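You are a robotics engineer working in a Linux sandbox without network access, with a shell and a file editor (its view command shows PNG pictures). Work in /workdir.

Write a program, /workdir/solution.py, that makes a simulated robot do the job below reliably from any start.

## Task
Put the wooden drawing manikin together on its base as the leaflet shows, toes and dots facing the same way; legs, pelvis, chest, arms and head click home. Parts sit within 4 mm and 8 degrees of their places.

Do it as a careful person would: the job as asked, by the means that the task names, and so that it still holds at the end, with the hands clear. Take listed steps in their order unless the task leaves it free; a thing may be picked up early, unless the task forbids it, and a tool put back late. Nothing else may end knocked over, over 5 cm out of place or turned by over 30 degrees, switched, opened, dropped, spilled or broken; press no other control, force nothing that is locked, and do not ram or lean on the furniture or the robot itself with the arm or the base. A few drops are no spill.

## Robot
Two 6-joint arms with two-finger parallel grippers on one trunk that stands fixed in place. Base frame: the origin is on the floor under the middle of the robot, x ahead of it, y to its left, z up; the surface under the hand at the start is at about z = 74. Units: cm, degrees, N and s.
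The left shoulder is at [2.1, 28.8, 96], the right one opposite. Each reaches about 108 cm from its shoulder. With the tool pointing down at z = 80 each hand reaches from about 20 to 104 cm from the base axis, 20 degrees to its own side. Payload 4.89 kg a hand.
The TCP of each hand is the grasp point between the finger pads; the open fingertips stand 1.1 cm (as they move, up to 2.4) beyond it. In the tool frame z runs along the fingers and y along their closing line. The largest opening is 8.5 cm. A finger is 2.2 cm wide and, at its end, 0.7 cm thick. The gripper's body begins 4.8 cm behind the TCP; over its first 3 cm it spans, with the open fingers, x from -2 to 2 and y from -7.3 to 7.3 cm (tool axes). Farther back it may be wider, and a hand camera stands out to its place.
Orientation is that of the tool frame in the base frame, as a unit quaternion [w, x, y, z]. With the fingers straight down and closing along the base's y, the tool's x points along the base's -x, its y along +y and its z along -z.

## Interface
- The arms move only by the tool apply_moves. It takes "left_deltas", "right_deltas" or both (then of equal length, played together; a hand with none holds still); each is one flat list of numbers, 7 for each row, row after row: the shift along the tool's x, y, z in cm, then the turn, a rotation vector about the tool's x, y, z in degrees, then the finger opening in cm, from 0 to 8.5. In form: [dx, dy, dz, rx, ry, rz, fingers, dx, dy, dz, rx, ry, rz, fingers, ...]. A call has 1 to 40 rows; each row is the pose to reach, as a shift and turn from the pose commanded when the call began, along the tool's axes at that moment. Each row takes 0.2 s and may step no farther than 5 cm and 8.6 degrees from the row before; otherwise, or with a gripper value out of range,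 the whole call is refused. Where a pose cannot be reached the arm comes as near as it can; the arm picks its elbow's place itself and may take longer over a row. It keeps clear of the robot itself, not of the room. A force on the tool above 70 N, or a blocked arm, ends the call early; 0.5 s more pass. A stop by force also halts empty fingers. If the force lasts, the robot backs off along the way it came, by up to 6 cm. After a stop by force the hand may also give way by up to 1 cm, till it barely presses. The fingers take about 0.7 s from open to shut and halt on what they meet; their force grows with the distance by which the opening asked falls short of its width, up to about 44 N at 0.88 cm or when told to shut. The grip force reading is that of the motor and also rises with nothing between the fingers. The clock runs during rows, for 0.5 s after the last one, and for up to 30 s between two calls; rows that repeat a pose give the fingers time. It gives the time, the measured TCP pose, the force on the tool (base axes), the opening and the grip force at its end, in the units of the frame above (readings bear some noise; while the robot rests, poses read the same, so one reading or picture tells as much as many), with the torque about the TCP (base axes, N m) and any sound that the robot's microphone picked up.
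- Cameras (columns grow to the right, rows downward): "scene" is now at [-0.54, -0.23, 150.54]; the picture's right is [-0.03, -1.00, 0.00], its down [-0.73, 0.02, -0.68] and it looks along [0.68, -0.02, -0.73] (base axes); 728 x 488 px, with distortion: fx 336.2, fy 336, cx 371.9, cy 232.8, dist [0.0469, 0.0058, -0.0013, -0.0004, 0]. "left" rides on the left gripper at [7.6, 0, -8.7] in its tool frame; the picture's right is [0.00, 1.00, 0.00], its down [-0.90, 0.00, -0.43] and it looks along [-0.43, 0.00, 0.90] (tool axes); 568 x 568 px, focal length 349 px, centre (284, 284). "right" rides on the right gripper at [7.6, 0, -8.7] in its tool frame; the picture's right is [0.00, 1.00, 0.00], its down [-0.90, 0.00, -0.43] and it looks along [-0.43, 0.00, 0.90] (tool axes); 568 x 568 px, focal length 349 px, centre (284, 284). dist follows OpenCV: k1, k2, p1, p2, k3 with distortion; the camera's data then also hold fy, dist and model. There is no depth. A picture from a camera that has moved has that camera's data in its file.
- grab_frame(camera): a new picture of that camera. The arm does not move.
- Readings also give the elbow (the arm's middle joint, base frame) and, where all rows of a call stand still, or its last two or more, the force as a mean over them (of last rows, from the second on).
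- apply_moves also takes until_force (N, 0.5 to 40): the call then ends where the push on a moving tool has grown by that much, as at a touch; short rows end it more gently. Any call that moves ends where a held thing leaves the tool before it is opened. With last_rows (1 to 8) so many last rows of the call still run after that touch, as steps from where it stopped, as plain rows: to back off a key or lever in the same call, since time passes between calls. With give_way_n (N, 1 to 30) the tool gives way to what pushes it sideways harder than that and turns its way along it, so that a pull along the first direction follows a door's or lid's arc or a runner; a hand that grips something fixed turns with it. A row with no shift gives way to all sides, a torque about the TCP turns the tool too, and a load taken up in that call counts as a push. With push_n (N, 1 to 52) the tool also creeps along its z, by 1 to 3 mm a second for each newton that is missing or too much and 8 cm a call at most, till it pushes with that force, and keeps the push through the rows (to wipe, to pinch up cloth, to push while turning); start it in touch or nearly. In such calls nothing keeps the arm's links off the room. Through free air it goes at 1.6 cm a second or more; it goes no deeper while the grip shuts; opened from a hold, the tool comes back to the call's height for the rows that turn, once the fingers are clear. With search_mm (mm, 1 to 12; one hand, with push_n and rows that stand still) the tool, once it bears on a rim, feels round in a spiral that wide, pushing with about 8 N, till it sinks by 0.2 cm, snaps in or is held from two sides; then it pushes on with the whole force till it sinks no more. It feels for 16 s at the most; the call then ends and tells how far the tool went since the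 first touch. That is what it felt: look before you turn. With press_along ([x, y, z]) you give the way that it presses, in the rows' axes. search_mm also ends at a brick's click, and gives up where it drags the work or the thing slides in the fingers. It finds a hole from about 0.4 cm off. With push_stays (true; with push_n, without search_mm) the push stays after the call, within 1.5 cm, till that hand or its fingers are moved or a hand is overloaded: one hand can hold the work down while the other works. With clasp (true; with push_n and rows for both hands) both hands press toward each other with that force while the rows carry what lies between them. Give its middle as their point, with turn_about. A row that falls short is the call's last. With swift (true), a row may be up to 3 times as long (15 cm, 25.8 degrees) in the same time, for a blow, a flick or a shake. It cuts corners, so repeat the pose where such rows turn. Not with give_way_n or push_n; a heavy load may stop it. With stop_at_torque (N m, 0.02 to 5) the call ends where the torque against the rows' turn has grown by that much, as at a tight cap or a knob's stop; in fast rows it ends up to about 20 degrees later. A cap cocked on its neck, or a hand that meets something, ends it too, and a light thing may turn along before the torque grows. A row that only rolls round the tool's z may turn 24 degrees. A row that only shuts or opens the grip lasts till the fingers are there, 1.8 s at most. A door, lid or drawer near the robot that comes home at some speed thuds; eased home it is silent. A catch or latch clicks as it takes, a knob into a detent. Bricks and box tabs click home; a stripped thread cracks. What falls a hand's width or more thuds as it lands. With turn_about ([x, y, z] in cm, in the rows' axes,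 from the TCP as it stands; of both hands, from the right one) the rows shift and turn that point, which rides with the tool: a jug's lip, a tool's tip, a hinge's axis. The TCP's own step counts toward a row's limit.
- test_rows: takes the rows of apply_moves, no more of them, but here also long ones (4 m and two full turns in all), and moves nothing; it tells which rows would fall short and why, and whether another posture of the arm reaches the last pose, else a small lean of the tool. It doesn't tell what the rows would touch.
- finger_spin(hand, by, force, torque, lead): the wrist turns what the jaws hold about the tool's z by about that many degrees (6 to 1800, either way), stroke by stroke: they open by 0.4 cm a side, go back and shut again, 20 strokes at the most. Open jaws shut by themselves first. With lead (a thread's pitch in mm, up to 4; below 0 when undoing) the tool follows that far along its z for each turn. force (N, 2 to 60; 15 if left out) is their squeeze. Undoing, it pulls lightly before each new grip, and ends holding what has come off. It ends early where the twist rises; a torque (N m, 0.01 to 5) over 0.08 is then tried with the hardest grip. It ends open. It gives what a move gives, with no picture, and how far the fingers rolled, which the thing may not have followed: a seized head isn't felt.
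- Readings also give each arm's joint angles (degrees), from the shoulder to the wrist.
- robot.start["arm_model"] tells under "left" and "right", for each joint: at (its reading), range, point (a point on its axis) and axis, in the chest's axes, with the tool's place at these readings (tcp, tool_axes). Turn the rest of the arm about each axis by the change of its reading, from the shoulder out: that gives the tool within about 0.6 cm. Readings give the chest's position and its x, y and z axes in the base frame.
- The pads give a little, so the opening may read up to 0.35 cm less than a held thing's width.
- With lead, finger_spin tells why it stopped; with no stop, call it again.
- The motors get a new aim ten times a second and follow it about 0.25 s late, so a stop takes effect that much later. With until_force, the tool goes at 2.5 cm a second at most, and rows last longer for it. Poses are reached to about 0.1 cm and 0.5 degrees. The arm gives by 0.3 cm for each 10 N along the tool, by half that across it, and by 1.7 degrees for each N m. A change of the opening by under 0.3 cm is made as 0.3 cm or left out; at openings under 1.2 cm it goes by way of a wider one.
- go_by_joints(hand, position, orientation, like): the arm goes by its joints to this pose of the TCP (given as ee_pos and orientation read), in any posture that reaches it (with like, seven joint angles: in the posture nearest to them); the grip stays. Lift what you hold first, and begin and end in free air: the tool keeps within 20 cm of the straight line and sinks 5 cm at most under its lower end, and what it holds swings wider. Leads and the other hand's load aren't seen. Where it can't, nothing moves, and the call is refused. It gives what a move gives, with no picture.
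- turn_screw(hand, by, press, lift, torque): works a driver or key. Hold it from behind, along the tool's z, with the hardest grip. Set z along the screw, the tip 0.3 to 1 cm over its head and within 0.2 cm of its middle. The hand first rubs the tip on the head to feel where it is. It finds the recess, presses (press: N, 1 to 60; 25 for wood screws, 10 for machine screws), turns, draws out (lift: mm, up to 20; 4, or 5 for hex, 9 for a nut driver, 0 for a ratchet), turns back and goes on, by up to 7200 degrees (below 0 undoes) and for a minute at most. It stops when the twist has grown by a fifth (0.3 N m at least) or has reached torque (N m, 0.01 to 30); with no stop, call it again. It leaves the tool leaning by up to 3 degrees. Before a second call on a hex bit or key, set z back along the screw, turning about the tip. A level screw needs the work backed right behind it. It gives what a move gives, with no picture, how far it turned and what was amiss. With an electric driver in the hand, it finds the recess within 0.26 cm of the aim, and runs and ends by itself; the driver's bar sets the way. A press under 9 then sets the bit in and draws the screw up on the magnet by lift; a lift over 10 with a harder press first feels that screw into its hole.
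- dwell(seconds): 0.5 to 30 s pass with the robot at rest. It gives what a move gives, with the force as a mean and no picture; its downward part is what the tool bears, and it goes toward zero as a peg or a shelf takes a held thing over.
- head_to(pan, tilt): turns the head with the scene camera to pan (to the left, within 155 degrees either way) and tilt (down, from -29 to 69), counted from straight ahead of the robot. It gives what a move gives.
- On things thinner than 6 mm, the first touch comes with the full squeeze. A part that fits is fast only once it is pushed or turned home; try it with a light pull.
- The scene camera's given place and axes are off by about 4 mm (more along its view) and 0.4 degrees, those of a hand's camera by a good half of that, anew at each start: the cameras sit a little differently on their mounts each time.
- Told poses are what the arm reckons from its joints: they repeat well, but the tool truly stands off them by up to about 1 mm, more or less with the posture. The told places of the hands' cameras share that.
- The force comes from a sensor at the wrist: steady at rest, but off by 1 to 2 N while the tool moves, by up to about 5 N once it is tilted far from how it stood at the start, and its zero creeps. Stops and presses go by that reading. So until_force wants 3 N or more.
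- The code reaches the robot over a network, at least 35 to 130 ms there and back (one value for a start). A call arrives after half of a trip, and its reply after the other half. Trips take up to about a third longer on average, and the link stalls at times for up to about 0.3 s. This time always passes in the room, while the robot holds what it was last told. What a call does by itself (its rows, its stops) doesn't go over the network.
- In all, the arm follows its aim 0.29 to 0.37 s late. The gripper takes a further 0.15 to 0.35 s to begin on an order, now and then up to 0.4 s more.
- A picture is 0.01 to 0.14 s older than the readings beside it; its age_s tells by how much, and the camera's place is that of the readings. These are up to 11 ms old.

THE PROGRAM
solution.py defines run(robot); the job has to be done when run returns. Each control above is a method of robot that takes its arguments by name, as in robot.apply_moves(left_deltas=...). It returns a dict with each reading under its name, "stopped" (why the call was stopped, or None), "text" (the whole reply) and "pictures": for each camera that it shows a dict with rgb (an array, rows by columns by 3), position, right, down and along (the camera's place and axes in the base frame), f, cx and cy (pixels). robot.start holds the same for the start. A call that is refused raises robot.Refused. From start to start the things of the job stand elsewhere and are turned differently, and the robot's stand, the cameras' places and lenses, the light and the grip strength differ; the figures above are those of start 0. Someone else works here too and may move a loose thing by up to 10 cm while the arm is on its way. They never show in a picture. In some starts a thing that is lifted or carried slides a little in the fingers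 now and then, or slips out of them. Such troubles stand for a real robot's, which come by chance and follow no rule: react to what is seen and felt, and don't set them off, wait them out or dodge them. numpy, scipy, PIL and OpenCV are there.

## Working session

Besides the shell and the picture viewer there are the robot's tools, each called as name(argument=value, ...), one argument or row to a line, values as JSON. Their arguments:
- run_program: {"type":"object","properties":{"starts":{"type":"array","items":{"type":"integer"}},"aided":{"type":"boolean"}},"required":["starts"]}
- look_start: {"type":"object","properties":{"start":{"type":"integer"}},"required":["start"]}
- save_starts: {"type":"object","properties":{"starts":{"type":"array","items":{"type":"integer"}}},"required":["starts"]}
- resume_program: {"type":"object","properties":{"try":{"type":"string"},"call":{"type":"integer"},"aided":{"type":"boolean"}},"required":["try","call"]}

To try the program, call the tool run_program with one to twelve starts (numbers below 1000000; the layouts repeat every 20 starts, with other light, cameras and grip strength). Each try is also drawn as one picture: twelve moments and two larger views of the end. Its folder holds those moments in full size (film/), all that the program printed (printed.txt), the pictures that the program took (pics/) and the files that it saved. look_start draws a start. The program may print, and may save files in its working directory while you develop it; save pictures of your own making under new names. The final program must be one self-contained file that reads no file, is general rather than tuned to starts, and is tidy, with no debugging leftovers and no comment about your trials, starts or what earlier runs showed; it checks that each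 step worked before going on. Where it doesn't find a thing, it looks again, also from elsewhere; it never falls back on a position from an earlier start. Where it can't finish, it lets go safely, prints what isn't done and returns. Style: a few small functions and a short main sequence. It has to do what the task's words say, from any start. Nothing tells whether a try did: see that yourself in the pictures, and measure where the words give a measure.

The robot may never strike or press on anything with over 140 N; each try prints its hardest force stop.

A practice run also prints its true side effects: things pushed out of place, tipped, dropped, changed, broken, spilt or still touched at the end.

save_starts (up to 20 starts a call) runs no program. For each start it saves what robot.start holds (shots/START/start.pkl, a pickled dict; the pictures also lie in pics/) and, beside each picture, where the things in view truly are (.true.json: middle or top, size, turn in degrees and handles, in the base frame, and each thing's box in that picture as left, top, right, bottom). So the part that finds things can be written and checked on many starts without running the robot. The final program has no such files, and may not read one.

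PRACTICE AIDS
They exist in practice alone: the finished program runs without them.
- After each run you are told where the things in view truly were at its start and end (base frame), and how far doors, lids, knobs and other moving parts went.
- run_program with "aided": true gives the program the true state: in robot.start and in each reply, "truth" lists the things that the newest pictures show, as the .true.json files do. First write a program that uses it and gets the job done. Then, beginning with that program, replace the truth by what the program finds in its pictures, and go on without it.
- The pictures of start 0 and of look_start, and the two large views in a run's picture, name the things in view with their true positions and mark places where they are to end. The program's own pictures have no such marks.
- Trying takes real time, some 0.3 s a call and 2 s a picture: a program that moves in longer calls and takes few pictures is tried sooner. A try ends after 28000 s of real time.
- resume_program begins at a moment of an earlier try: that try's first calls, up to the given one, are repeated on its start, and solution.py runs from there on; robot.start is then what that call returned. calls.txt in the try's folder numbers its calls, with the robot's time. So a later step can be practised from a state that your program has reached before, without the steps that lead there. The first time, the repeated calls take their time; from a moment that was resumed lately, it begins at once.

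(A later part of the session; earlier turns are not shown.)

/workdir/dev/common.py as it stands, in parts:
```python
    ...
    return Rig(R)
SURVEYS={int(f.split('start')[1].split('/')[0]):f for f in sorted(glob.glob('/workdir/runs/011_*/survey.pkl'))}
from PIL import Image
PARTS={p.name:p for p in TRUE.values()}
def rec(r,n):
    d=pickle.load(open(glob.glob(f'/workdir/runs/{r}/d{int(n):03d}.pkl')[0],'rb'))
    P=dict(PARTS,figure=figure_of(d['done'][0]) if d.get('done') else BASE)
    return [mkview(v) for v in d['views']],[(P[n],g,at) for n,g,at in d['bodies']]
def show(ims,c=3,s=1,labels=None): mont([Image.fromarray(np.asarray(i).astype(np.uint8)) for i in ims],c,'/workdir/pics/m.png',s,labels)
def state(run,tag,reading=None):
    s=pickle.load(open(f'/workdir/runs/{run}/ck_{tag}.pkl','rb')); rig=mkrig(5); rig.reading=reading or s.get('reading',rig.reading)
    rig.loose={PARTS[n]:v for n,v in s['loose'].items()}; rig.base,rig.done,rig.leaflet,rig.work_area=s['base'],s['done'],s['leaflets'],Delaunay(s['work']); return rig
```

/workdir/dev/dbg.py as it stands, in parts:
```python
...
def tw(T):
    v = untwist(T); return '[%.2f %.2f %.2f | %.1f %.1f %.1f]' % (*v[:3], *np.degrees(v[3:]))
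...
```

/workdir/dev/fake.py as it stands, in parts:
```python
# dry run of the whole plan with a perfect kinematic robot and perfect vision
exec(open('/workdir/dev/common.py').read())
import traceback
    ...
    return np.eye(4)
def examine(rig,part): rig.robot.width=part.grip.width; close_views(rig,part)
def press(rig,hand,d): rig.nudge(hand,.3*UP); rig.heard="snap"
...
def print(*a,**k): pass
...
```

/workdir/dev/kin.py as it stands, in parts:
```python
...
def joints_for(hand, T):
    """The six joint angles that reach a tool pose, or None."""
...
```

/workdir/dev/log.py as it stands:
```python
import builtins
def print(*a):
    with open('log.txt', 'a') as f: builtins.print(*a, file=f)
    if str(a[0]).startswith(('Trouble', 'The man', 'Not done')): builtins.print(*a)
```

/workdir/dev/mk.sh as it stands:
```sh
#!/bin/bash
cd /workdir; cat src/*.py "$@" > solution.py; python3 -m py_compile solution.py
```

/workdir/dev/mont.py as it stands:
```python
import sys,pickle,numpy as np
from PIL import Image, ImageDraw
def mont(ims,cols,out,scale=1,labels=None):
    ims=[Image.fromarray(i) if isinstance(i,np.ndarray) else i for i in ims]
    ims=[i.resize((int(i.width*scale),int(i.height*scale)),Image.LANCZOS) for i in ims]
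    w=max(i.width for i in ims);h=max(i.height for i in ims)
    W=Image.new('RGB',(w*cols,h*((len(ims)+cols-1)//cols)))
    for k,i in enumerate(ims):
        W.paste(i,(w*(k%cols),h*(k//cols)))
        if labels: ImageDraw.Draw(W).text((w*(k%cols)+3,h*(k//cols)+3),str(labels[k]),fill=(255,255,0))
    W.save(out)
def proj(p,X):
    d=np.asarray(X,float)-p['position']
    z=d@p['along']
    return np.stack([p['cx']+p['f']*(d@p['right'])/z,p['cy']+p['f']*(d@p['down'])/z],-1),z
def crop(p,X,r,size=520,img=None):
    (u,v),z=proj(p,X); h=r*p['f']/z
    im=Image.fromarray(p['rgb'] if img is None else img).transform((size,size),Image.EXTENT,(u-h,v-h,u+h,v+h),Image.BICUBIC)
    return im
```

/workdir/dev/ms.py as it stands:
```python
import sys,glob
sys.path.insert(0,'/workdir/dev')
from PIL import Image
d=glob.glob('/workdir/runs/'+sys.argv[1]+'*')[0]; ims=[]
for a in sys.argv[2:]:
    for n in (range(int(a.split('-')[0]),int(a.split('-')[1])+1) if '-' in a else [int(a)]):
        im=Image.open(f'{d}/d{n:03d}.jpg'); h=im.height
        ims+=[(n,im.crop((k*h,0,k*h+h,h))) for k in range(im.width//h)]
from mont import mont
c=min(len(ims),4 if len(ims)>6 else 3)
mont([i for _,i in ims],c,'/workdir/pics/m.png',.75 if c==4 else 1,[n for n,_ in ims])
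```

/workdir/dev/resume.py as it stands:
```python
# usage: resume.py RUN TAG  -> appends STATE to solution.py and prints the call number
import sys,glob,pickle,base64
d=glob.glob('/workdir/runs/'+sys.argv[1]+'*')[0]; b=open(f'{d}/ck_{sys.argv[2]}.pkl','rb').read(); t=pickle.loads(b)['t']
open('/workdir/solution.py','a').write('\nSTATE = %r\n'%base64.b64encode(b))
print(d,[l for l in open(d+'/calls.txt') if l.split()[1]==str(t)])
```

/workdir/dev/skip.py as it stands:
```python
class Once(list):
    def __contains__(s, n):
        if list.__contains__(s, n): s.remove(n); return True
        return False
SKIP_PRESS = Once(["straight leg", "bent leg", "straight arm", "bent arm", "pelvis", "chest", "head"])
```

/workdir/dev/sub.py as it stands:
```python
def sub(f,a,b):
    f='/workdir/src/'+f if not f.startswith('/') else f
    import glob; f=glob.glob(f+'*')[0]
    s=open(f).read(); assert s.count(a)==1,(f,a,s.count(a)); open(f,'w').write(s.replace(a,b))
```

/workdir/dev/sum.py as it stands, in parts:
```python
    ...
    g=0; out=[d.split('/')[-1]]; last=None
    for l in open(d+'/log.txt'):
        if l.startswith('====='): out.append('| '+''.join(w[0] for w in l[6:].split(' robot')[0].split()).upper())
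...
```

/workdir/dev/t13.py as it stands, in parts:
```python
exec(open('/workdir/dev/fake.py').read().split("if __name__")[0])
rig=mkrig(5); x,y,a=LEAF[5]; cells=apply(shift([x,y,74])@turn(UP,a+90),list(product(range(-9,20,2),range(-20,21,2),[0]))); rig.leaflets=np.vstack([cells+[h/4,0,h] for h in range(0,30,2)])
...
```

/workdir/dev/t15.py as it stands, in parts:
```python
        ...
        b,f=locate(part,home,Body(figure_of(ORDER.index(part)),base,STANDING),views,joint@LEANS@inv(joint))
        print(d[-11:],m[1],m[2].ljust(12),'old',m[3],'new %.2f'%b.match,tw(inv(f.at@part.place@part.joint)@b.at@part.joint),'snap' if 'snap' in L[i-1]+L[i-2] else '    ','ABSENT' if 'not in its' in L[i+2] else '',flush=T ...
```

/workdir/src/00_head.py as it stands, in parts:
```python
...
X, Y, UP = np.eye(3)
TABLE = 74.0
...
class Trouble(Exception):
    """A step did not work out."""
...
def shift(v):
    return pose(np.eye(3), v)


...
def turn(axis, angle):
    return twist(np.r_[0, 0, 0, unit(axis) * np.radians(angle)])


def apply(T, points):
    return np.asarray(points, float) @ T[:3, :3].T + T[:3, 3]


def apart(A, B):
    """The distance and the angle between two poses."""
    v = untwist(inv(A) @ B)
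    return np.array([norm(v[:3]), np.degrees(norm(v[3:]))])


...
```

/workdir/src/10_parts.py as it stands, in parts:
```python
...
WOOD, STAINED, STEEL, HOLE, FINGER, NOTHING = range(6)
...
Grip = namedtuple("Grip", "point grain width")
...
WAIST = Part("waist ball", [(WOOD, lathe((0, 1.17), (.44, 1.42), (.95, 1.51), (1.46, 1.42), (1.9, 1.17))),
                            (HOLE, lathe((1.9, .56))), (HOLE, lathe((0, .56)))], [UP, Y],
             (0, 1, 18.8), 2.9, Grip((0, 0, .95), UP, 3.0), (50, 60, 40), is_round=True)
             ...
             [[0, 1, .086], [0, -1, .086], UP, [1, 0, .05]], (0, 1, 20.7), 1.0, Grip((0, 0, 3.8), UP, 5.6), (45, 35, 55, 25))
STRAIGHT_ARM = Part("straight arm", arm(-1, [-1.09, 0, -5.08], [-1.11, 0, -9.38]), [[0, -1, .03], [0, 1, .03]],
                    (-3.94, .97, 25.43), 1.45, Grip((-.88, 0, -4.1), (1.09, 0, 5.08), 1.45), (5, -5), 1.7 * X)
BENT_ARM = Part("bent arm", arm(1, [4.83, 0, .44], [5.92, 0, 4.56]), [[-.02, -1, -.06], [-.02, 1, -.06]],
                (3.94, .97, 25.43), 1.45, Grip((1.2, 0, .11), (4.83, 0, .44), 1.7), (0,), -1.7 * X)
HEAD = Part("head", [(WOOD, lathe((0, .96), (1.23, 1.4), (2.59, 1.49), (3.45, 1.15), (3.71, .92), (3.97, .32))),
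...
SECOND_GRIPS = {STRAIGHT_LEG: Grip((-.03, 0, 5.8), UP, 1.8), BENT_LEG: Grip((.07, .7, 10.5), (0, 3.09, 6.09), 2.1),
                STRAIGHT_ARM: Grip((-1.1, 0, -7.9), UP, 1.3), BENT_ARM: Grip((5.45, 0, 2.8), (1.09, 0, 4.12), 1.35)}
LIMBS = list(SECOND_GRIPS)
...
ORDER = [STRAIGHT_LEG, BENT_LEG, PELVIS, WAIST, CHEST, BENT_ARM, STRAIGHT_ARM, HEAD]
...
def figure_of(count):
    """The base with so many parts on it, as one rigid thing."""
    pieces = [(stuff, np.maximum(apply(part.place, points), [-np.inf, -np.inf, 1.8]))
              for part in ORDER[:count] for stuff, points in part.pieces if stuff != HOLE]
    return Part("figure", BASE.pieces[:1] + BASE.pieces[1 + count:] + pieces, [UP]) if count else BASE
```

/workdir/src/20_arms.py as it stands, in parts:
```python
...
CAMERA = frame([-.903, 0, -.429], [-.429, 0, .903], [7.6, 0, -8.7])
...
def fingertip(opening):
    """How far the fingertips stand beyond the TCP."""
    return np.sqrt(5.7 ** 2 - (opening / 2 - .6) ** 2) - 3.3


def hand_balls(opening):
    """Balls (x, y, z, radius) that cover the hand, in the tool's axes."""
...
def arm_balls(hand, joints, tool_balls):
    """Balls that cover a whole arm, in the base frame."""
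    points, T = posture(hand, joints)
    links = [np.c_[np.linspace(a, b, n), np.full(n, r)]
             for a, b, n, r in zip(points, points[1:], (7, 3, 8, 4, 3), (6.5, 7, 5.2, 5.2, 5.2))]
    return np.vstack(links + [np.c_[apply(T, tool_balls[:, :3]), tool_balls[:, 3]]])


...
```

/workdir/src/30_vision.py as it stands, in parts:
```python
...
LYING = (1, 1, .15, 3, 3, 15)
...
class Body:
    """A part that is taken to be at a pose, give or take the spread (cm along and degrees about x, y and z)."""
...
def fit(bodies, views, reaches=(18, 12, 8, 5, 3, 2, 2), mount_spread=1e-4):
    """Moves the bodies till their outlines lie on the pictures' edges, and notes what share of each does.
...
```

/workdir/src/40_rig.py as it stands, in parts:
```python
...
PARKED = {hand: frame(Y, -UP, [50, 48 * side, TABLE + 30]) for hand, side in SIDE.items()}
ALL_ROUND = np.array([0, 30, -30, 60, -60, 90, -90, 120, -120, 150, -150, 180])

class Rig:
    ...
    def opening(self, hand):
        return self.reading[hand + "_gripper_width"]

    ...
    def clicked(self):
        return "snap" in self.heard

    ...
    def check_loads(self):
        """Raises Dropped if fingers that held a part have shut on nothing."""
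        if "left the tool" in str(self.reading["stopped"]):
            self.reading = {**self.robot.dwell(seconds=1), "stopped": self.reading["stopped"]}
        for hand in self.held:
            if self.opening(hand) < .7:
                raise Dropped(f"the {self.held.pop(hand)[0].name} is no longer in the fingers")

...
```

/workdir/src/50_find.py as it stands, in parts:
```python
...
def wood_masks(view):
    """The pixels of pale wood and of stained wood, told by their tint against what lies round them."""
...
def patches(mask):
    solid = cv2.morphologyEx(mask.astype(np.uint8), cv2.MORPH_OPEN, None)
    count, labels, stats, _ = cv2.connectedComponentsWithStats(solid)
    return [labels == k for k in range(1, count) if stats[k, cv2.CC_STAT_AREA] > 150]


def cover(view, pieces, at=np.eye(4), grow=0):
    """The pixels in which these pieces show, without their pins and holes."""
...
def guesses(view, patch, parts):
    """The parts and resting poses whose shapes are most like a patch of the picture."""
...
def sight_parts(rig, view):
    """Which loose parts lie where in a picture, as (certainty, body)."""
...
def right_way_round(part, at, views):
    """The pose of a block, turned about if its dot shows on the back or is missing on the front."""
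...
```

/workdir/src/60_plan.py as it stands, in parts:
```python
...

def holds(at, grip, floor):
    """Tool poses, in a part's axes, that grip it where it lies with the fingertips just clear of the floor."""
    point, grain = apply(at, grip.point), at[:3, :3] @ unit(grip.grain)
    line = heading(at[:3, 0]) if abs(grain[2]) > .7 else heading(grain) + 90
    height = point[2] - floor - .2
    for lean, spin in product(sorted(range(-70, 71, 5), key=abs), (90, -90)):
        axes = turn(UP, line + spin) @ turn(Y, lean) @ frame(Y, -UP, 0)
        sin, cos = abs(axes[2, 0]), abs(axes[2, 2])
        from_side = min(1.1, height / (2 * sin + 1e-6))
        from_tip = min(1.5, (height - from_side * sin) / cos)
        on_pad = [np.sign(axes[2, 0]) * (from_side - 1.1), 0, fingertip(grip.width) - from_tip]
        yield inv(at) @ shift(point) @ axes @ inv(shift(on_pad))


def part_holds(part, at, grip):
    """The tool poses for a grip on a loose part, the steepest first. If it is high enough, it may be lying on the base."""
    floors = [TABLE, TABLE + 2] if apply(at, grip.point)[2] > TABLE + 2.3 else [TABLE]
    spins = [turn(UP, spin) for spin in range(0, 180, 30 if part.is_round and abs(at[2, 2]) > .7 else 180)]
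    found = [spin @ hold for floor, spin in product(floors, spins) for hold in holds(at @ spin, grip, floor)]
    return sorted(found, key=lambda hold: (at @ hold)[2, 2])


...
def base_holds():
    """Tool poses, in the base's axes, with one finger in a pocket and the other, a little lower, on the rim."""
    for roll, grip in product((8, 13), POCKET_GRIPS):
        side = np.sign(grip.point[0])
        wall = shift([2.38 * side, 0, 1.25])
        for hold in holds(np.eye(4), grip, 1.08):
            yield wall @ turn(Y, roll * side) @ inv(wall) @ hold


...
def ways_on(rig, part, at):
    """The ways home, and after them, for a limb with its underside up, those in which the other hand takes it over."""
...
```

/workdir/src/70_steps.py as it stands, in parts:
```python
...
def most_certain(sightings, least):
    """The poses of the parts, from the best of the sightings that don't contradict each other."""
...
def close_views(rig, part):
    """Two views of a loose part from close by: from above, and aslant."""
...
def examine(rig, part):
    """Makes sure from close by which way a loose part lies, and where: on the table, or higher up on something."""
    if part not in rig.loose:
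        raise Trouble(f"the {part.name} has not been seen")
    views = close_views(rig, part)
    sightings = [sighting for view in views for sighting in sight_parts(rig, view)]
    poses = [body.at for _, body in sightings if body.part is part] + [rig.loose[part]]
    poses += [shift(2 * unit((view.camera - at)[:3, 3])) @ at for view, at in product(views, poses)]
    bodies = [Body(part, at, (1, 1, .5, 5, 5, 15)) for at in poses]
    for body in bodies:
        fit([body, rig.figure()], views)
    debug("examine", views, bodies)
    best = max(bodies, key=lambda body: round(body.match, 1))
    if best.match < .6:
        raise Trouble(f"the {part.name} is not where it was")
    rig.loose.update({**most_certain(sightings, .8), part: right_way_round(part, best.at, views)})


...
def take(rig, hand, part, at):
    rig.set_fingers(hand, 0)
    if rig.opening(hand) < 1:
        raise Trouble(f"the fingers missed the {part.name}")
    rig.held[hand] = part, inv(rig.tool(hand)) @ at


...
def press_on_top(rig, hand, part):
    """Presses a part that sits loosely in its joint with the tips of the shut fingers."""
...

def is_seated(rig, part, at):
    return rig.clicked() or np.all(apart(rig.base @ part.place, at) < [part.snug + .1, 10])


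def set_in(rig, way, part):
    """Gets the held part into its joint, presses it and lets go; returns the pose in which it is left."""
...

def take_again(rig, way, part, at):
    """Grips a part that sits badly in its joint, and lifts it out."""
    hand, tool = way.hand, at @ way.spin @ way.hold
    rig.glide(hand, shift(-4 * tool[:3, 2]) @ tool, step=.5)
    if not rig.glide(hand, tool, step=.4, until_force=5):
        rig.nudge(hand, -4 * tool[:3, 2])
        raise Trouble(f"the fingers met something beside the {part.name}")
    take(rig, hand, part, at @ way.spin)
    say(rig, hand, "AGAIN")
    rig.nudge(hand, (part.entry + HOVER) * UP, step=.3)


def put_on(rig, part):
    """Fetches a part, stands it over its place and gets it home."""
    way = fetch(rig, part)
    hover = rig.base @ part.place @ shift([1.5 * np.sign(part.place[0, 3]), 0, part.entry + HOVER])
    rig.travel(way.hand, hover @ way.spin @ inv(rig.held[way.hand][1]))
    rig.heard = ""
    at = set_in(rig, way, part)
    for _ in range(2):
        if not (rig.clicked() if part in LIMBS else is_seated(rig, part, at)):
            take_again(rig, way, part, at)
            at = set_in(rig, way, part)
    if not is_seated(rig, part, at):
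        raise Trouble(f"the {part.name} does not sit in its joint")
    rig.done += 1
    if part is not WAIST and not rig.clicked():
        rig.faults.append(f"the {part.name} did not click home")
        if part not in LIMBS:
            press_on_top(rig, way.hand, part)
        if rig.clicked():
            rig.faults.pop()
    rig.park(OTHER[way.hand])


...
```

View /workdir/pics/m.png

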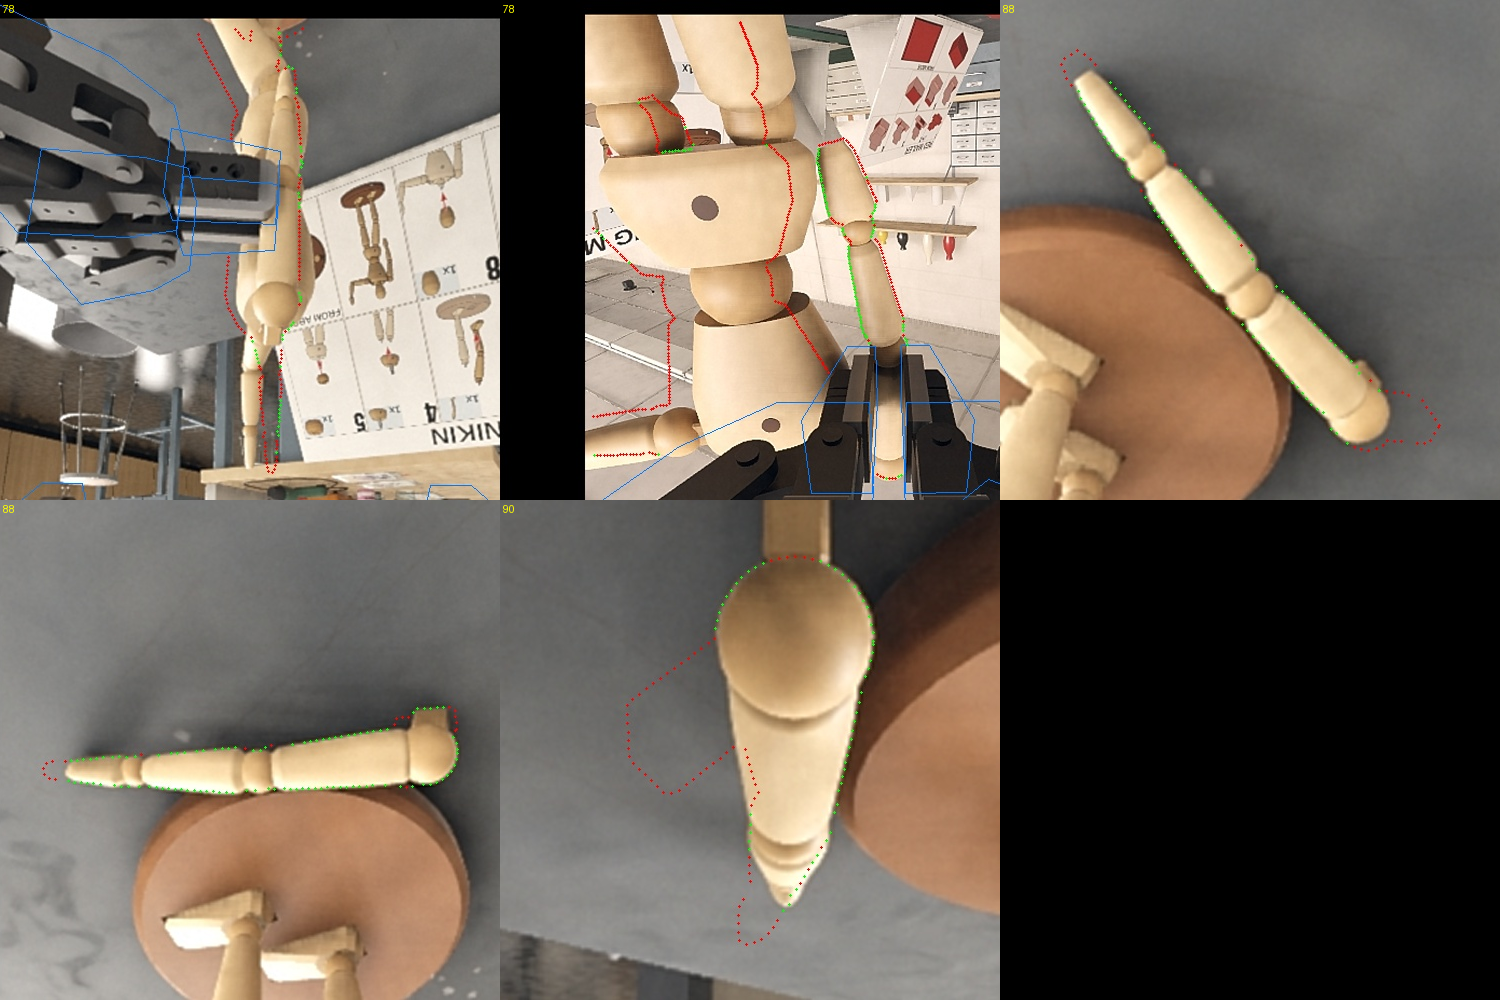

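```bash
cd /workdir && python3 - <<'EOF'
exec(open('dev/sub.py').read())
sub('10','Grip((1.2, 0, .11), (4.83, 0, .44), 1.7)','Grip((1.6, 0, .15), (4.83, 0, .44), 1.7)')
sub('10','STRAIGHT_ARM: Grip((-1.1, 0, -7.9), UP, 1.3), BENT_ARM: Grip((5.45, 0, 2.8), (1.09, 0, 4.12), 1.35)}','STRAIGHT_ARM: Grip(2.1 * X, X, 1.1), BENT_ARM: Grip(-2.1 * X, X, 1.1)}')
sub('10','''[-1.11, 0, -9.38]), [[0, -1, .03], [0, 1, .03]],
                    (-3.94''','''[-1.11, 0, -9.38]),
                    [[0, -1, .03], [0, 1, .03], [1, 0, -.15]],
                    (-3.94''')
sub('60','''def holds(at, grip, floor):
    """Tool poses, in a part's axes, that grip it where it lies with the fingertips just clear of the floor."""
''','''def holds(at, grip, floor, bite):
    """Tool poses, in a part's axes, that grip it so far from the pads' edges, with the tips just clear of the floor."""
''')
sub('60','''        yield inv(at) @ shift(point) @ axes @ inv(shift(on_pad))
''','''        if min(from_side, from_tip) > bite:
            yield inv(at) @ shift(point) @ axes @ inv(shift(on_pad))
''')
sub('60','holds(at @ spin, grip, floor)]','holds(at @ spin, grip, floor, .37)]')
sub('60','holds(np.eye(4), grip, 1.08)','holds(np.eye(4), grip, 1.08, 0)')
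sub('70','if rig.opening(hand) < 1:','if rig.opening(hand) < EMPTY:')
sub('40','if self.opening(hand) < .7:','if self.opening(hand) < EMPTY:')
sub('40','ALL_ROUND = ','EMPTY = .7  # fingers that shut farther than this hold no part\nALL_ROUND = ')
sub('70','''    for _ in range(2):
        if not (rig.clicked() if part in LIMBS else is_seated(rig, part, at)):
            take_again(rig, way, part, at)
            at = set_in(rig, way, part)
    if not is_seated(rig, part, at):
        raise Trouble(f"the {part.name} does not sit in its joint")
    rig.done += 1
    if part is not WAIST and not rig.clicked():
        rig.faults.append(f"the {part.name} did not click home")
        if part not in LIMBS:
            press_on_top(rig, way.hand, part)
''','''    if not rig.clicked() and (part in LIMBS or np.any(apart(rig.base @ part.place, at) > [part.snug + .1, 10])):
        take_out(rig, way, part, at)
        raise Trouble(f"the {part.name} did not go home")
    rig.done += 1
    if part is not WAIST and not rig.clicked():
        rig.faults.append(f"the {part.name} did not click home")
        press_on_top(rig, way.hand, part)
''')
sub('70','''def is_seated(rig, part, at):
    return rig.clicked() or np.all(apart(rig.base @ part.place, at) < [part.snug + .1, 10])


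''','')
sub('70','def take_again(','def take_out(')
EOF
python3 - <<'EOF'
exec(open('/workdir/dev/common.py').read())
rig=state('039_start62','chest')
for part in LIMBS[2:]:
  for y in (-22,22):
    rig.done=ORDER.index(part); rig.loose={}
    at=shift([78,y,TABLE])@part.rests[1]; g=SECOND_GRIPS[part]
    out=[]
    for w in ways_on(rig,part,at):
        if w.taker:
            T=at@w.hold; p=apply(inv(w.hold),g.point)
            out.append('%s%.0f/%.2f'%(w.hand[0],np.degrees(np.arcsin(T[2,0])),fingertip(g.width)-p[2]))
    print(part.name,'axis %.2f'%(apply(at,g.point)[2]-TABLE),*out[:16])
rig=state('039_start85','straight_arm'); v,b=rec('039_start85',88)
for view in v: print([(round(c,2),x.part.name,round(x.match,2),x.at[2,:3].round(1)) for c,x in sight_parts(rig,view)])
EOF
(timeout 560 python3 dev/t14.py 0-40 > /tmp/a.txt 2>&1 &  timeout 560 python3 dev/fake.py 0 1 2 3 4 5 6 7 8 9 > /tmp/b.txt 2>&1; timeout 400 python3 dev/t14.py 45 46 53 54 61 62 69 70 77 78 85 86 93 94 >> /tmp/c.txt; wait); cut -c1-60 /tmp/b.txt; grep '!!!' /tmp/b.txt; cat /tmp/a.txt /tmp/c.txt | grep -c ' ok '; grep -h BAD /tmp/a.txt /tmp/c.txt | cut -c1-200
```

```text
straight arm axis 0.91 l-0/0.71 l0/0.71 l-5/0.62 l-5/0.62 l5/0.62 l5/0.62 l-10/0.53 l10/0.53 l10/0.53 l-15/0.44 l15/0.44 l-20/0.38 l20/0.38 l-25/0.39 l25/0.39 l-30/0.41
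straight arm axis 0.91 l-0/0.71 l0/0.71 l-5/0.62 l-5/0.62 l5/0.62 l5/0.62 l-10/0.53 l10/0.53 l10/0.53 l-15/0.44 l15/0.44 l-20/0.38 l20/0.38 l-25/0.39 l25/0.39 l-30/0.41
bent arm axis 0.95 l-0/0.75 l-0/0.75 l-5/0.66 l5/0.66 l-5/0.66 l5/0.66 l-10/0.57 l-10/0.57 l10/0.57 l10/0.57 l-15/0.48 l15/0.48 l15/0.48 l-20/0.40 l20/0.40 l20/0.40
bent arm axis 0.95 l-0/0.75 l-0/0.75 l-5/0.66 l5/0.66 l-5/0.66 l5/0.66 l-10/0.57 l-10/0.57 l10/0.57 l10/0.57 l-15/0.48 l15/0.48 l15/0.48 l-20/0.40 l20/0.40 l20/0.40
[]
[]
0 None [73.  3.] cpu 14 t 674 n 248 minx 60 (edge 57) maxz 1
1 None [78.  3.] cpu 8 t 676 n 242 minx 64 (edge 68) maxz 11
2 None [73.  3.] cpu 17 t 674 n 247 minx 67 (edge 63) maxz 1
3 None [73.  3.] cpu 10 t 688 n 237 minx 64 (edge 60) maxz 1
4 None [73.  3.] cpu 9 t 612 n 217 minx 64 (edge 62) maxz 11
5 None [73.  3.] cpu 13 t 698 n 247 minx 59 (edge 57) maxz 1
6 None [74.  6.] cpu 10 t 620 n 218 minx 62 (edge 60) maxz 1
7 None [73.  3.] cpu 10 t 661 n 244 minx 59 (edge 58) maxz 1
8 None [73. -1.] cpu 11 t 653 n 229 minx 62 (edge 61) maxz 1
9 None [73.  3.] cpu 11 t 661 n 246 minx 62 (edge 58) maxz 1
0 None [73.  3.] cpu 14 t 674 n 248 minx 60 (edge 57) maxz 105 slide SL:r46(22/-90/28) BL:r42(22/-90/18) mvP mvC mvSA P:l34(22/110/28) WB:l50(22/110/18) C:l45(22/130/28) BA:r-4(22/-90/28) mvSA mvSA mvSA mvSA !!! Trouble('no grip was found for the straight arm') fetch<put_on<build<dry
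2 None [73.  3.] cpu 17 t 674 n 247 minx 67 (edge 63) maxz 109 slide SL:r46(22/-90/28) BL:r42(22/-90/18) mvP mvSA mvH P:l34(22/110/28) WB:l50(22/110/18) C:l45(22/130/28) BA:r-4(22/-90/28) mvSA mvSA mvSA mvSA !!! Trouble('no grip was found for the straight arm') fetch<put_on<build<dry
7 None [73.  3.] cpu 10 t 661 n 244 minx 59 (edge 58) maxz 109 slide SL:r46(22/-90/28) BL:r42(22/-90/18) mvC mvSA mvH P:l24(22/90/28) WB:r50(22/-110/18) C:l45(22/130/28) BA:r-4(22/-90/28) mvSA mvSA mvSA mvSA !!! Trouble('no grip was found for the straight arm') fetch<put_on<build<dry
9 None [73.  3.] cpu 11 t 661 n 246 minx 62 (edge 58) maxz 107 slide SL:r46(22/-90/28) BL:r42(22/-90/18) mvP mvSA mvH P:l24(22/90/28) WB:r50(22/-110/18) C:l45(22/130/28) BA:r-4(22/-90/28) mvSA mvSA mvSA mvSA !!! Trouble('no grip was found for the straight arm') fetch<put_on<build<dry
52
14 BAD L1 SA rim [1 0 0] [-10.  -1.] cpu 8 mvSA pick(r 1.4) down[1 0 0] mvSA pick(r 1.4) down[1 0 0] mvSA pick(r 1.4) down[1 0 0] mvSA pick(r 1.4) down[1 0 0] !!! Trouble('no grip was found for the st
46 BAD L5 SA rim [1 0 0] [11.  4.] cpu 9 mvSA pick(r 1.9) down[1 0 0] mvSA pick(r 1.4) down[1 0 0] mvSA pick(r 1.4) down[1 0 0] mvSA pick(r 1.4) down[1 0 0] !!! Trouble('no grip was found for the stra
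```

```bash
cd /workdir && python3 - <<'EOF'
exec(open('/workdir/dev/common.py').read())
rig=state('039_start85','straight_arm'); v,b=rec('039_start85',88); print(rig.done, tw(rig.base)); ims=[]
for view in v:
    taken = [cover(view, part.pieces, rig.base @ part.place, 4) for part in ORDER[:rig.done]]
    taken += [cover(view, view.fingers), cover(view, [(WOOD, rig.leaflet)])]
    w,s=wood_masks(view); ims+=[view.rgb,np.dstack([np.any(taken,0),w,s])*255]
    for patch in patches(w & ~np.any(taken, 0)):
        print('patch',patch.sum(),np.argwhere(patch).mean(0).round())
        for part,at in guesses(view,patch,ORDER[rig.done:]):
            body=Body(part,at,LYING); fit([body],[view],(8,5,3,2,2)); shape = cover(view, body.part.pieces, body.at)
            if body.match>.4: print('   ',part.name,at[2,:3].round(1),'m %.2f iou %.2f'%(body.match,(shape & patch).sum() / (shape | patch).sum()))
show(ims,4,.6)
EOF
```

```text
6 [72.64 4.47 74.08 | -0.1 0.1 -37.6]
patch 3554 [213. 276.]
    straight arm [ 1.   0.  -0.1] m 0.51 iou 0.82
patch 284 [232. 136.]
patch 1426 [13. 23.]
patch 3579 [213. 301.]
    straight arm [0. 1. 0.] m 0.45 iou 0.79
    straight arm [ 1.   0.  -0.1] m 0.42 iou 0.57
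patch 333 [287. 231.]
patch 318 [317. 344.]
patch 437 [381. 373.]
patch 196 [457. 159.]
patch 617 [472. 148.]
patch 533 [517. 171.]
    straight arm [-0. -1.  0.] m 0.53 iou 0.51
    straight arm [0. 1. 0.] m 0.46 iou 0.54
    straight arm [-0. -1.  0.] m 0.55 iou 0.51
    straight arm [0. 1. 0.] m 0.62 iou 0.50
    straight arm [ 1.   0.  -0.1] m 0.57 iou 0.49
    straight arm [ 1.   0.  -0.1] m 0.46 iou 0.45
    head [0.  1.  0.1] m 0.41 iou 0.30
patch 731 [528. 387.]
```

View /workdir/pics/m.png

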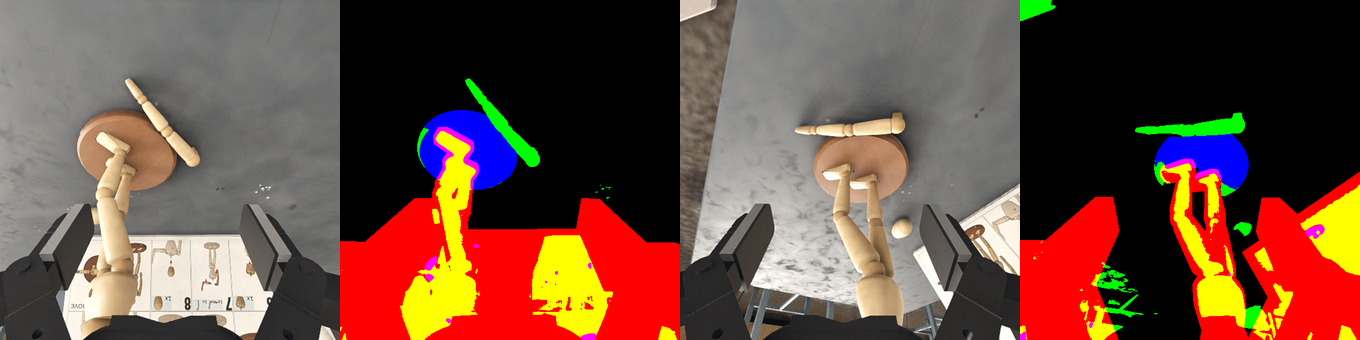

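```bash
cd /workdir && python3 - <<'EOF'
exec(open('dev/sub.py').read())
sub('10','''[-1.11, 0, -9.38]),
                    [[0, -1, .03], [0, 1, .03], [1, 0, -.15]],
                    (-3.94''','''[-1.11, 0, -9.38]), [[0, -1, .03], [0, 1, .03]],
                    (-3.94''')
sub('70','''    poses = [body.at for _, body in sightings if body.part is part] + [rig.loose[part]]
''','''    poses, pivot = [body.at for _, body in sightings if body.part is part], shift(part.grip.point)
    poses += [rig.loose[part] @ pivot @ turn(part.grip.grain, roll) @ inv(pivot) for roll in (0, 90, 180, 270)]
''')
sub('70','''    rig.loose.update({**most_certain(sightings, .8), part: right_way_round(part, best.at, views)})
''','''    sunk = max(0, TABLE - apply(best.at, part.skin)[:, 2].min())
    rig.loose.update({**most_certain(sightings, .8), part: shift(sunk * UP) @ right_way_round(part, best.at, views)})
''')
sub('/workdir/dev/fake.py','def examine(rig,part): rig.robot.width=part.grip.width; close_views(rig,part)','def examine(rig,part): rig.robot.width=part.grip.width; close_views(rig,part); rig.loose[part]=shift(UP*max(0,TABLE-apply(rig.loose[part],part.skin)[:,2].min()))@rig.loose[part]')
EOF
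cat > dev/t16.py <<'EOF'
exec(open('/workdir/dev/common.py').read())
import re
def debug(tag,views,bodies,*a): global B; B=bodies
for d in sorted(sum([glob.glob('/workdir/runs/'+a+'*') for a in sys.argv[1:]],[])):
    run=d.split('/')[-1]; rig=state(run,'straight_leg')
    for l in open(d+'/log.txt'):
        if l.startswith('====='):
            rig=state(run,l[6:].split(' robot')[0].replace(' ','_'))
        m=re.match(r'(\d+) examine (.*) m=(\S+) d=\[.*\](.*)',l)
        if not m or rig.done==0: continue
        old=[float(m[3])]+[float(x) for x in m[4].split()]
        if max(old)>.9: continue
        views,b=rec(run,m[1]); part=PARTS[m[2]]; rig.loose[part]=b[len(b)//3-1][1]; close_views=lambda *a:views; t=time.time()
        try: examine(rig,part)
        except Trouble as e: print(e)
        print(run,m[1],m[2],'old',max(old),'new %.2f'%max(x.match for x in B),apart(b[int(np.argmax(np.round(old,1)))][2],rig.loose[part]).round(1),rig.loose[part][2,:3].round(2),'%.1fs'%(time.time()-t),flush=True)
EOF
(timeout 570 python3 dev/t16.py 039 034 > /tmp/a.txt 2>&1 &  timeout 560 python3 dev/fake.py 0 1 2 3 4 5 6 7 8 9 > /tmp/b.txt 2>&1; wait); cat /tmp/a.txt; sed 's/([^)]*)//g' /tmp/b.txt | cut -c1-200
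```

```text
the chest is not where it was
034_start81 66 chest old 0.01 new 0.02 [0.5 0.3] [1.   0.03 0.06] 4.0s
the chest is not where it was
034_start81 73 chest old 0.03 new 0.03 [0.  4.9] [1.   0.04 0.06] 4.0s
034_start83 56 chest old 0.9 new 0.89 [  0. 180.] [-0.    0.01  1.  ] 2.3s
034_start84 19 bent leg old 0.89 new 0.89 [0. 0.] [-0.88 -0.47 -0.04] 4.3s
034_start84 41 pelvis old 0.86 new 0.86 [  0. 180.] [-0.08 -0.95 -0.3 ] 5.5s
034_start84 51 pelvis old 0.9 new 0.91 [  0.  179.9] [-0.07  0.95 -0.3 ] 3.6s
034_start84 55 pelvis old 0.89 new 0.89 [0. 0.] [-0.09  0.95 -0.3 ] 3.5s
034_start84 58 pelvis old 0.85 new 0.85 [0. 0.] [-0.09  0.95 -0.3 ] 3.5s
034_start84 64 waist ball old 0.9 new 0.92 [0.  0.2] [ 0.05 -0.    1.  ] 3.8s
034_start86 49 pelvis old 0.88 new 0.88 [0. 0.] [-0.04  0.95 -0.31] 2.9s
034_start86 52 pelvis old 0.89 new 0.89 [0. 0.] [-0.05  0.95 -0.3 ] 2.9s
034_start87 33 chest old 0.9 new 0.90 [0. 0.] [0.01 1.   0.09] 2.7s
034_start87 39 pelvis old 0.75 new 0.77 [0.  0.1] [ 0.01  0.97 -0.23] 4.7s
034_start87 44 pelvis old 0.88 new 0.88 [0. 0.] [-0.42 -0.84 -0.35] 2.8s
034_start87 106 head old 0.89 new 0.89 [0. 0.] [-0.02  0.99  0.1 ] 2.8s
039_start85 81 straight arm old 0.81 new 1.00 [  0.4 125.7] [-0.97  0.    0.24] 2.8s
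039_start85 82 straight arm old 0.75 new 1.00 [  0.5 130.3] [-0.97 -0.03  0.24] 2.8s
039_start85 83 straight arm old 0.75 new 1.00 [  0.6 139.1] [-0.97 -0.02  0.24] 2.8s
039_start85 88 straight arm old 0.81 new 0.98 [  0.4 125.6] [-0.97  0.    0.24] 2.7s
039_start85 89 straight arm old 0.75 new 1.00 [  0.6 129.8] [-0.97 -0.03  0.24] 2.6s
039_start85 94 straight arm old 0.8 new 1.00 [  0.3 125.8] [-0.97  0.    0.24] 2.7s
039_start85 95 straight arm old 0.86 new 1.00 [  0.5 129.6] [-0.97 -0.02  0.24] 2.9s
039_start85 96 straight arm old 0.74 new 1.00 [  0.6 129.7] [-0.97 -0.03  0.24] 2.7s
039_start85 97 straight arm old 0.75 new 1.00 [  0.6 129.6] [-0.97 -0.02  0.24] 2.9s
039_start85 101 straight arm old 0.8 new 1.00 [  0.4 125.9] [-0.97  0.01  0.24] 2.7s
039_start85 102 straight arm old 0.74 new 0.99 [  0.6 130.6] [-0.97 -0.04  0.24] 2.8s
039_start85 103 straight arm old 0.75 new 1.00 [  0.6 130.6] [-0.97 -0.04  0.24] 2.7s
039_start85 104 straight arm old 0.76 new 1.00 [  0.6 129.2] [-0.97 -0.01  0.24] 2.8s
0 None [73.  3.] cpu 16 t 666 n 235 minx 60  maxz 111 slide SL:r46 BL:r42 mvP mvC mvSA P:l34 WB:l50 C:l45 BA:r-4 SA:r-8 H:r44
1 None [78.  3.] cpu 8 t 679 n 243 minx 64  maxz 113 mvP slide SL:r46 BL:r42 mvC mvSA mvP P:l24 WB:l50 C:l45 BA:r-4 SA:r7 H:l44
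2 None [73.  3.] cpu 8 t 666 n 236 minx 67  maxz 111 slide SL:r46 BL:r42 mvP mvSA mvH P:l34 WB:l50 C:l45 BA:r-4 SA:r-8 H:r44
3 None [73.  3.] cpu 9 t 689 n 237 minx 64  maxz 111 slide SL:r46 BL:r42 mvP mvSA mvH P:l34 WB:l50 C:l45 BA:r-4 SA:r-3 H:l44
4 None [73.  3.] cpu 9 t 612 n 217 minx 64  maxz 111 slide SL:r46 BL:r42 mvP mvSA P:l29 WB:l50 C:l45 BA:r-4 SA:r-3 H:r44
5 None [73.  3.] cpu 13 t 698 n 247 minx 59  maxz 111 slide SL:r46 BL:r42 mvP mvC mvSA mvH P:l24 WB:r50 C:l45 BA:r-4 SA:r7 H:l44
6 None [74.  6.] cpu 10 t 621 n 218 minx 62  maxz 110 slide SL:r46 BL:r42 mvP mvSA P:l24 WB:l50 C:l45 BA:r-4 SA:r7 H:l44
7 None [73.  3.] cpu 8 t 653 n 231 minx 59  maxz 111 slide SL:r46 BL:r42 mvC mvSA mvH P:l24 WB:r50 C:l45 BA:r-4 SA:r-8 H:r44
8 None [73. -1.] cpu 10 t 653 n 229 minx 62  maxz 111 slide SL:r46 BL:r42 mvP mvC mvSA P:l34 WB:l50 C:l45 BA:r-4 SA:r7 H:r44
9 None [73.  3.] cpu 9 t 650 n 232 minx 62  maxz 111 slide SL:r46 BL:r42 mvP mvSA mvH P:l24 WB:r50 C:l45 BA:r-4 SA:r-8 H:l44
```

```bash
cd /workdir && dev/mk.sh dev/dbg.py dev/log.py dev/skip.py; echo 'SKIP_PRESS = Once(["straight arm", "head"])' >> solution.py; python3 dev/resume.py 039_start62 bent_arm
```

```text
/workdir/runs/039_start62 ['556 1146.7 s apply_moves\n']
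```

resume_program(
  try="039_start62",
  call=556,
  aided=true,
)

```text
start 62: the program ran to its end; ended at 1694 s after 263 calls; force stops 0; side effects: none; picture: runs/043_start62/film.png
truly, at the start (base frame, cm): manikin base middle [71.7, 4.3, 74.9], turned -72.0 degrees; waist ball middle [87.7, 10.3, 74.9], turned 54.0 degrees; straight leg middle [68.7, -20.2, 75.1], turned -110.0 degrees; bent leg middle [67.3, 25.0, 75.1], turned -99.0 degrees; pelvis block middle [92.6, -15.4, 75.1], turned -180.0 degrees; chest block middle [86.6, -1.9, 75.7], turned 178.0 degrees; straight arm middle [84.8, 29.8, 74.7], turned -105.0 degrees; bent arm middle [82.9, -27.7, 74.6], turned -51.0 degrees; manikin head middle [82.8, -11.7, 75.4], turned 113.0 degrees
truly, at the end (base frame, cm): manikin base middle [72.8, 4.7, 74.9], turned -36.0 degrees; waist ball middle [73.4, 5.4, 93.7], turned 97.0 degrees; straight leg middle [73.9, 3.8, 83.0], turned -36.0 degrees; bent leg middle [70.8, 4.4, 83.0], turned -35.0 degrees; pelvis block middle [73.4, 5.5, 92.9], turned -38.0 degrees; chest block middle [73.4, 5.5, 98.4], turned -37.0 degrees; straight arm middle [70.5, 7.6, 93.9], turned -34.0 degrees; bent arm middle [78.3, 1.8, 102.4], turned -37.0 degrees; manikin head middle [73.4, 5.5, 103.2], turned -81.0 degrees; crayon box middle [73.0, 68.5, 74.8], turned 7.0 degrees
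Trouble: the figure is not where it was
Trouble: the straight arm did not go home
The manikin is together.
```

```bash
cd /workdir && python3 dev/sum.py 043; grep -v 'survey\|  off' runs/043*/log.txt | cut -c1-135 | head -50
```

```text
043_start62 | BA slip2 m2=0.48 slip5 !the figure is not where it was | BA slip14 t.21 S16/-.27 | SA t1.40 t.11 AGAIN !the straight arm did not go hom | SA t.13 S17/-.56 | H t.59 S9/-.47 grip 42.6
===== bent arm robot time 1146.7 cpu 0
0 examine bent arm m=0.99 d=[-0.03 -0.01 0.02 | 0.4 -0.3 0.1] 0.99 0.99 0.64 0.37 0.68 0.99 0.99 0.99 0.63 0.38 0.58 0.99 0.99 0.99 0.6
1 before grip bent arm m=0.92 d=[-0.05 -0.09 -0.03 | 1.4 -0.7 0.2] 
gripped t 1178.6 [ 80.2  -25.39  76.57] F [-0.4, -1.5, 1.3] T [0.2, -0.07, 0.04] w 1.55 g 43.1 stop  {}
2 held bent arm m=0.48 d=[0.02 0.02 0.06 | -0.6 -1.2 -0.0] 0.00 [-0.73 -0.05 0.17 | -1.3 23.1 -0.3]
3 examine bent arm m=1.00 d=[-0.02 -0.01 -0.04 | -0.7 -0.4 -0.0] 1.00 1.00 0.79 0.44 0.53 1.00 1.00 1.00 0.79 0.39 0.52 1.00 1.00 1.00 
4 before grip bent arm m=0.99 d=[0.06 0.01 0.00 | -0.2 0.9 -0.1] 
gripped t 1226.0 [ 66.97 -20.74  76.61] F [0.5, -0.6, -0.1] T [0.1, 0.08, 0.0] w 1.09 g 42.9 stop  {}
5 held bent arm m=0.96 d=[0.10 0.11 0.18 | -5.2 0.9 1.5] 0.00 [0.03 -0.16 0.05 | -5.2 -0.6 -1.4]
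6 held bent arm m=0.77 d=[-0.10 -0.29 0.05 | 1.1 -0.3 -1.3] 0.87 [0.06 0.10 0.15 | 1.1 -1.3 -0.1]
7 held bent arm m=0.96 d=[0.10 0.11 0.01 | 0.1 0.1 -0.8] 0.83 [0.07 0.01 -0.20 | 0.0 -0.8 -0.1]
took t 1259.5 [70.71 15.43 94.14] F [-2.3, 0.1, 3.1] T [-0.56, 0.19, -0.56] w 1.58 g 42.8 stop  {}
8 held bent arm m=0.95 d=[0.00 -0.00 0.09 | 0.2 -0.4 -1.2] 0.00 [0.01 0.07 0.03 | -0.3 -1.2 -0.4]
9 held bent arm m=0.88 d=[-0.04 -0.03 -0.02 | -0.6 0.1 1.0] 0.16 [-0.01 0.01 -0.08 | 0.5 1.0 -0.0]
Trouble: the figure is not where it was
===== bent arm robot time 1329.7 cpu 23
11 examine bent arm m=1.00 d=[-0.03 -0.00 0.01 | -0.1 0.8 -0.1] 1.00 1.00 0.51 0.39 0.81 1.00 1.00 1.00 0.50 0.40 0.82 1.00 1.00 1.00 0
12 before grip bent arm m=1.00 d=[0.03 0.04 -0.02 | -0.2 0.3 -0.1] 
gripped t 1356.5 [ 69.98 -17.12  76.77] F [-0.4, -2.1, 0.2] T [0.32, -0.07, -0.01] w 1.58 g 42.2 stop  {}
13 held bent arm m=0.99 d=[-0.03 0.04 0.03 | 1.2 0.8 -0.1] 0.00 [-0.00 0.01 0.04 | -1.3 -0.4 -0.2]
14 held bent arm m=0.94 d=[-0.14 -0.20 0.03 | 4.1 -3.1 1.2] 0.93 [-0.04 -0.13 0.01 | -5.1 0.8 -1.3]
15 held bent arm m=0.89 d=[0.01 0.01 0.02 | 0.1 -0.2 -0.1] 0.97 [-0.00 0.01 0.02 | -0.1 -0.1 -0.1]
touch h=0.21 t 1380.5 [76.96  0.3  99.85] F [-2.2, -0.8, 2.5] T [-0.31, 0.16, -0.31] w 1.58 g 42.9 stop stopped in row 20  {}
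press 16 dz=-0.27 t 1387.1 [76.98  0.29 99.58] F [-1.5, -0.1, 18.7] T [0.05, 0.34, -0.46] w 1.58 g 42.9 stop  {'heard': 'snap'}
16 left bent arm m=0.93 d=[0.09 0.01 -0.06 | 0.8 1.2 0.2] 0.90 
   sits [-0.01 0.05 -0.02 | -0.1 1.6 -0.2] [72.78 4.63 74.05 | 0.0 -0.0 -36.7]
===== straight arm robot time 1397.2 cpu 28
17 examine straight arm m=0.99 d=[-0.04 0.01 -0.09 | 2.4 6.1 0.3] 0.99 0.99 0.79 0.43 0.72 0.99 0.99 0.99 0.95 0.25 0.61 0.99 0.99 0.99
18 before grip straight arm m=1.00 d=[-0.08 0.02 -0.03 | 0.1 0.1 0.1] 
gripped t 1430.6 [66.99 19.14 76.69] F [-0.6, -1.0, 0.5] T [0.12, -0.07, 0.01] w 1.39 g 42.9 stop  {}
19 held straight arm m=0.99 d=[-0.08 -0.05 -0.08 | 0.2 0.5 -0.4] 1.00 [0.08 0.02 0.05 | -0.5 0.1 0.5]
20 held straight arm m=0.83 d=[0.07 -0.02 0.14 | 0.2 -0.3 0.2] 0.74 [-0.13 -0.04 0.04 | -0.3 -0.3 -0.0]
21 held straight arm m=0.83 d=[0.03 0.03 -0.01 | 0.0 -0.1 1.7] 0.71 [0.00 -0.06 0.00 | -1.7 0.2 0.1]
22 held straight arm m=0.85 d=[0.02 0.00 -0.02 | 0.0 -0.0 0.5] 0.75 [0.01 -0.03 0.00 | -0.5 0.1 0.0]
touch h=1.40 t 1451.8 [67.91  7.14 96.45] F [-2.6, -1.2, 3.9] T [-0.26, 0.28, -0.26] w 1.39 g 42.8 stop stopped in row 8 ( {}
touch h=0.11 t 1460.8 [67.95  7.15 95.14] F [-2.7, -1.2, 3.9] T [-0.3, 0.32, -0.23] w 1.39 g 42.4 stop stopped in row 16  {}
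23 left straight arm m=0.93 d=[-0.51 -0.22 -0.30 | -3.1 4.8 0.1] 0.80 
   sits [0.01 0.05 -0.02 | 0.6 -7.9 -0.2] [72.76 4.64 74.02 | -0.0 0.0 -36.6]
AGAIN t 1473.1 [68.57  6.82 94.98] F [-2.8, -1.5, 1.9] T [-0.23, 0.24, -0.24] w 1.45 g 43.0 stop  {}
Trouble: the straight arm did not go home
===== straight arm robot time 1527.2 cpu 37
25 examine straight arm m=0.99 d=[-0.04 0.00 -0.10 | 2.2 5.8 0.3] 0.99 0.99 0.86 0.43 0.72 0.99 0.99 0.99 0.94 0.26 0.65 0.99 0.99 0.99
26 before grip straight arm m=1.00 d=[-0.10 -0.01 -0.03 | 0.1 0.0 0.1] 
gripped t 1562.1 [67.01 19.25 76.75] F [-0.6, -2.0, 1.3] T [0.21, -0.04, 0.03] w 1.39 g 43.0 stop  {}
27 held straight arm m=0.99 d=[-0.05 -0.00 -0.04 | -0.1 -0.1 -0.2] 1.00 [0.03 0.05 0.04 | 0.1 0.0 0.2]
28 held straight arm m=0.80 d=[0.06 0.02 0.09 | 0.1 -0.0 -0.5] 0.75 [-0.08 0.01 0.08 | 0.5 -0.2 -0.0]
29 held straight arm m=0.83 d=[0.03 0.03 -0.01 | 0.2 -0.2 2.3] 0.73 [0.00 -0.09 -0.01 | -2.3 0.2 0.3]
30 held straight arm m=0.87 d=[0.00 0.00 0.01 | 0.0 -0.1 0.4] 0.72 [-0.01 -0.01 -0.01 | -0.4 0.0 0.0]
touch h=0.13 t 1586.0 [67.98  7.12 95.25] F [-1.7, -1.0, 4.5] T [-0.32, 0.33, -0.17] w 1.39 g 42.6 stop stopped in row 21  {}
press 17 dz=-0.56 t 1596.6 [67.88  7.04 94.69] F [-3.9, -2.7, 21.2] T [-0.38, -0.15, -0.24] w 1.35 g 42.7 stop  {'heard': 'snap'}
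```

```bash
cd /workdir && python3 dev/ms.py 043 2 5 6 7 8 14 && python3 - <<'EOF'
exec(open('/workdir/dev/common.py').read())
rig=state('039_start62','bent_arm'); rig.loose={}
tree=cKDTree(apply(rig.base,figure_of(5).skin))
for n,h,w in ((6,'left',1.1),(7,'right',4.2),(8,'right',1.6)):
    v,b=rec('043*',n); T=v[0].camera@inv(CAMERA); B=arm_balls(h,joints_for(h,T,-3),hand_balls(w)); g=tree.query(B[:,:3])[0]-B[:,3]; k=g.argmin()
    print(n,h,T[:3,3],'gap %.2f'%g[k],'ball in tool',apply(inv(T),B[k,:3]),B[k,3])
EOF
```

```text
6 left [68.783 20.174 94.109] gap 12.36 ball in tool [ 0.8  -0.91  2.1 ] 0.36
7 right [66.299  6.953 93.803] gap 3.46 ball in tool [ 0.    -4.3   -3.801] 2.0
8 right [70.381 15.209 94.082] gap 0.85 ball in tool [ 0.   0.  -9.5] 4.2
```

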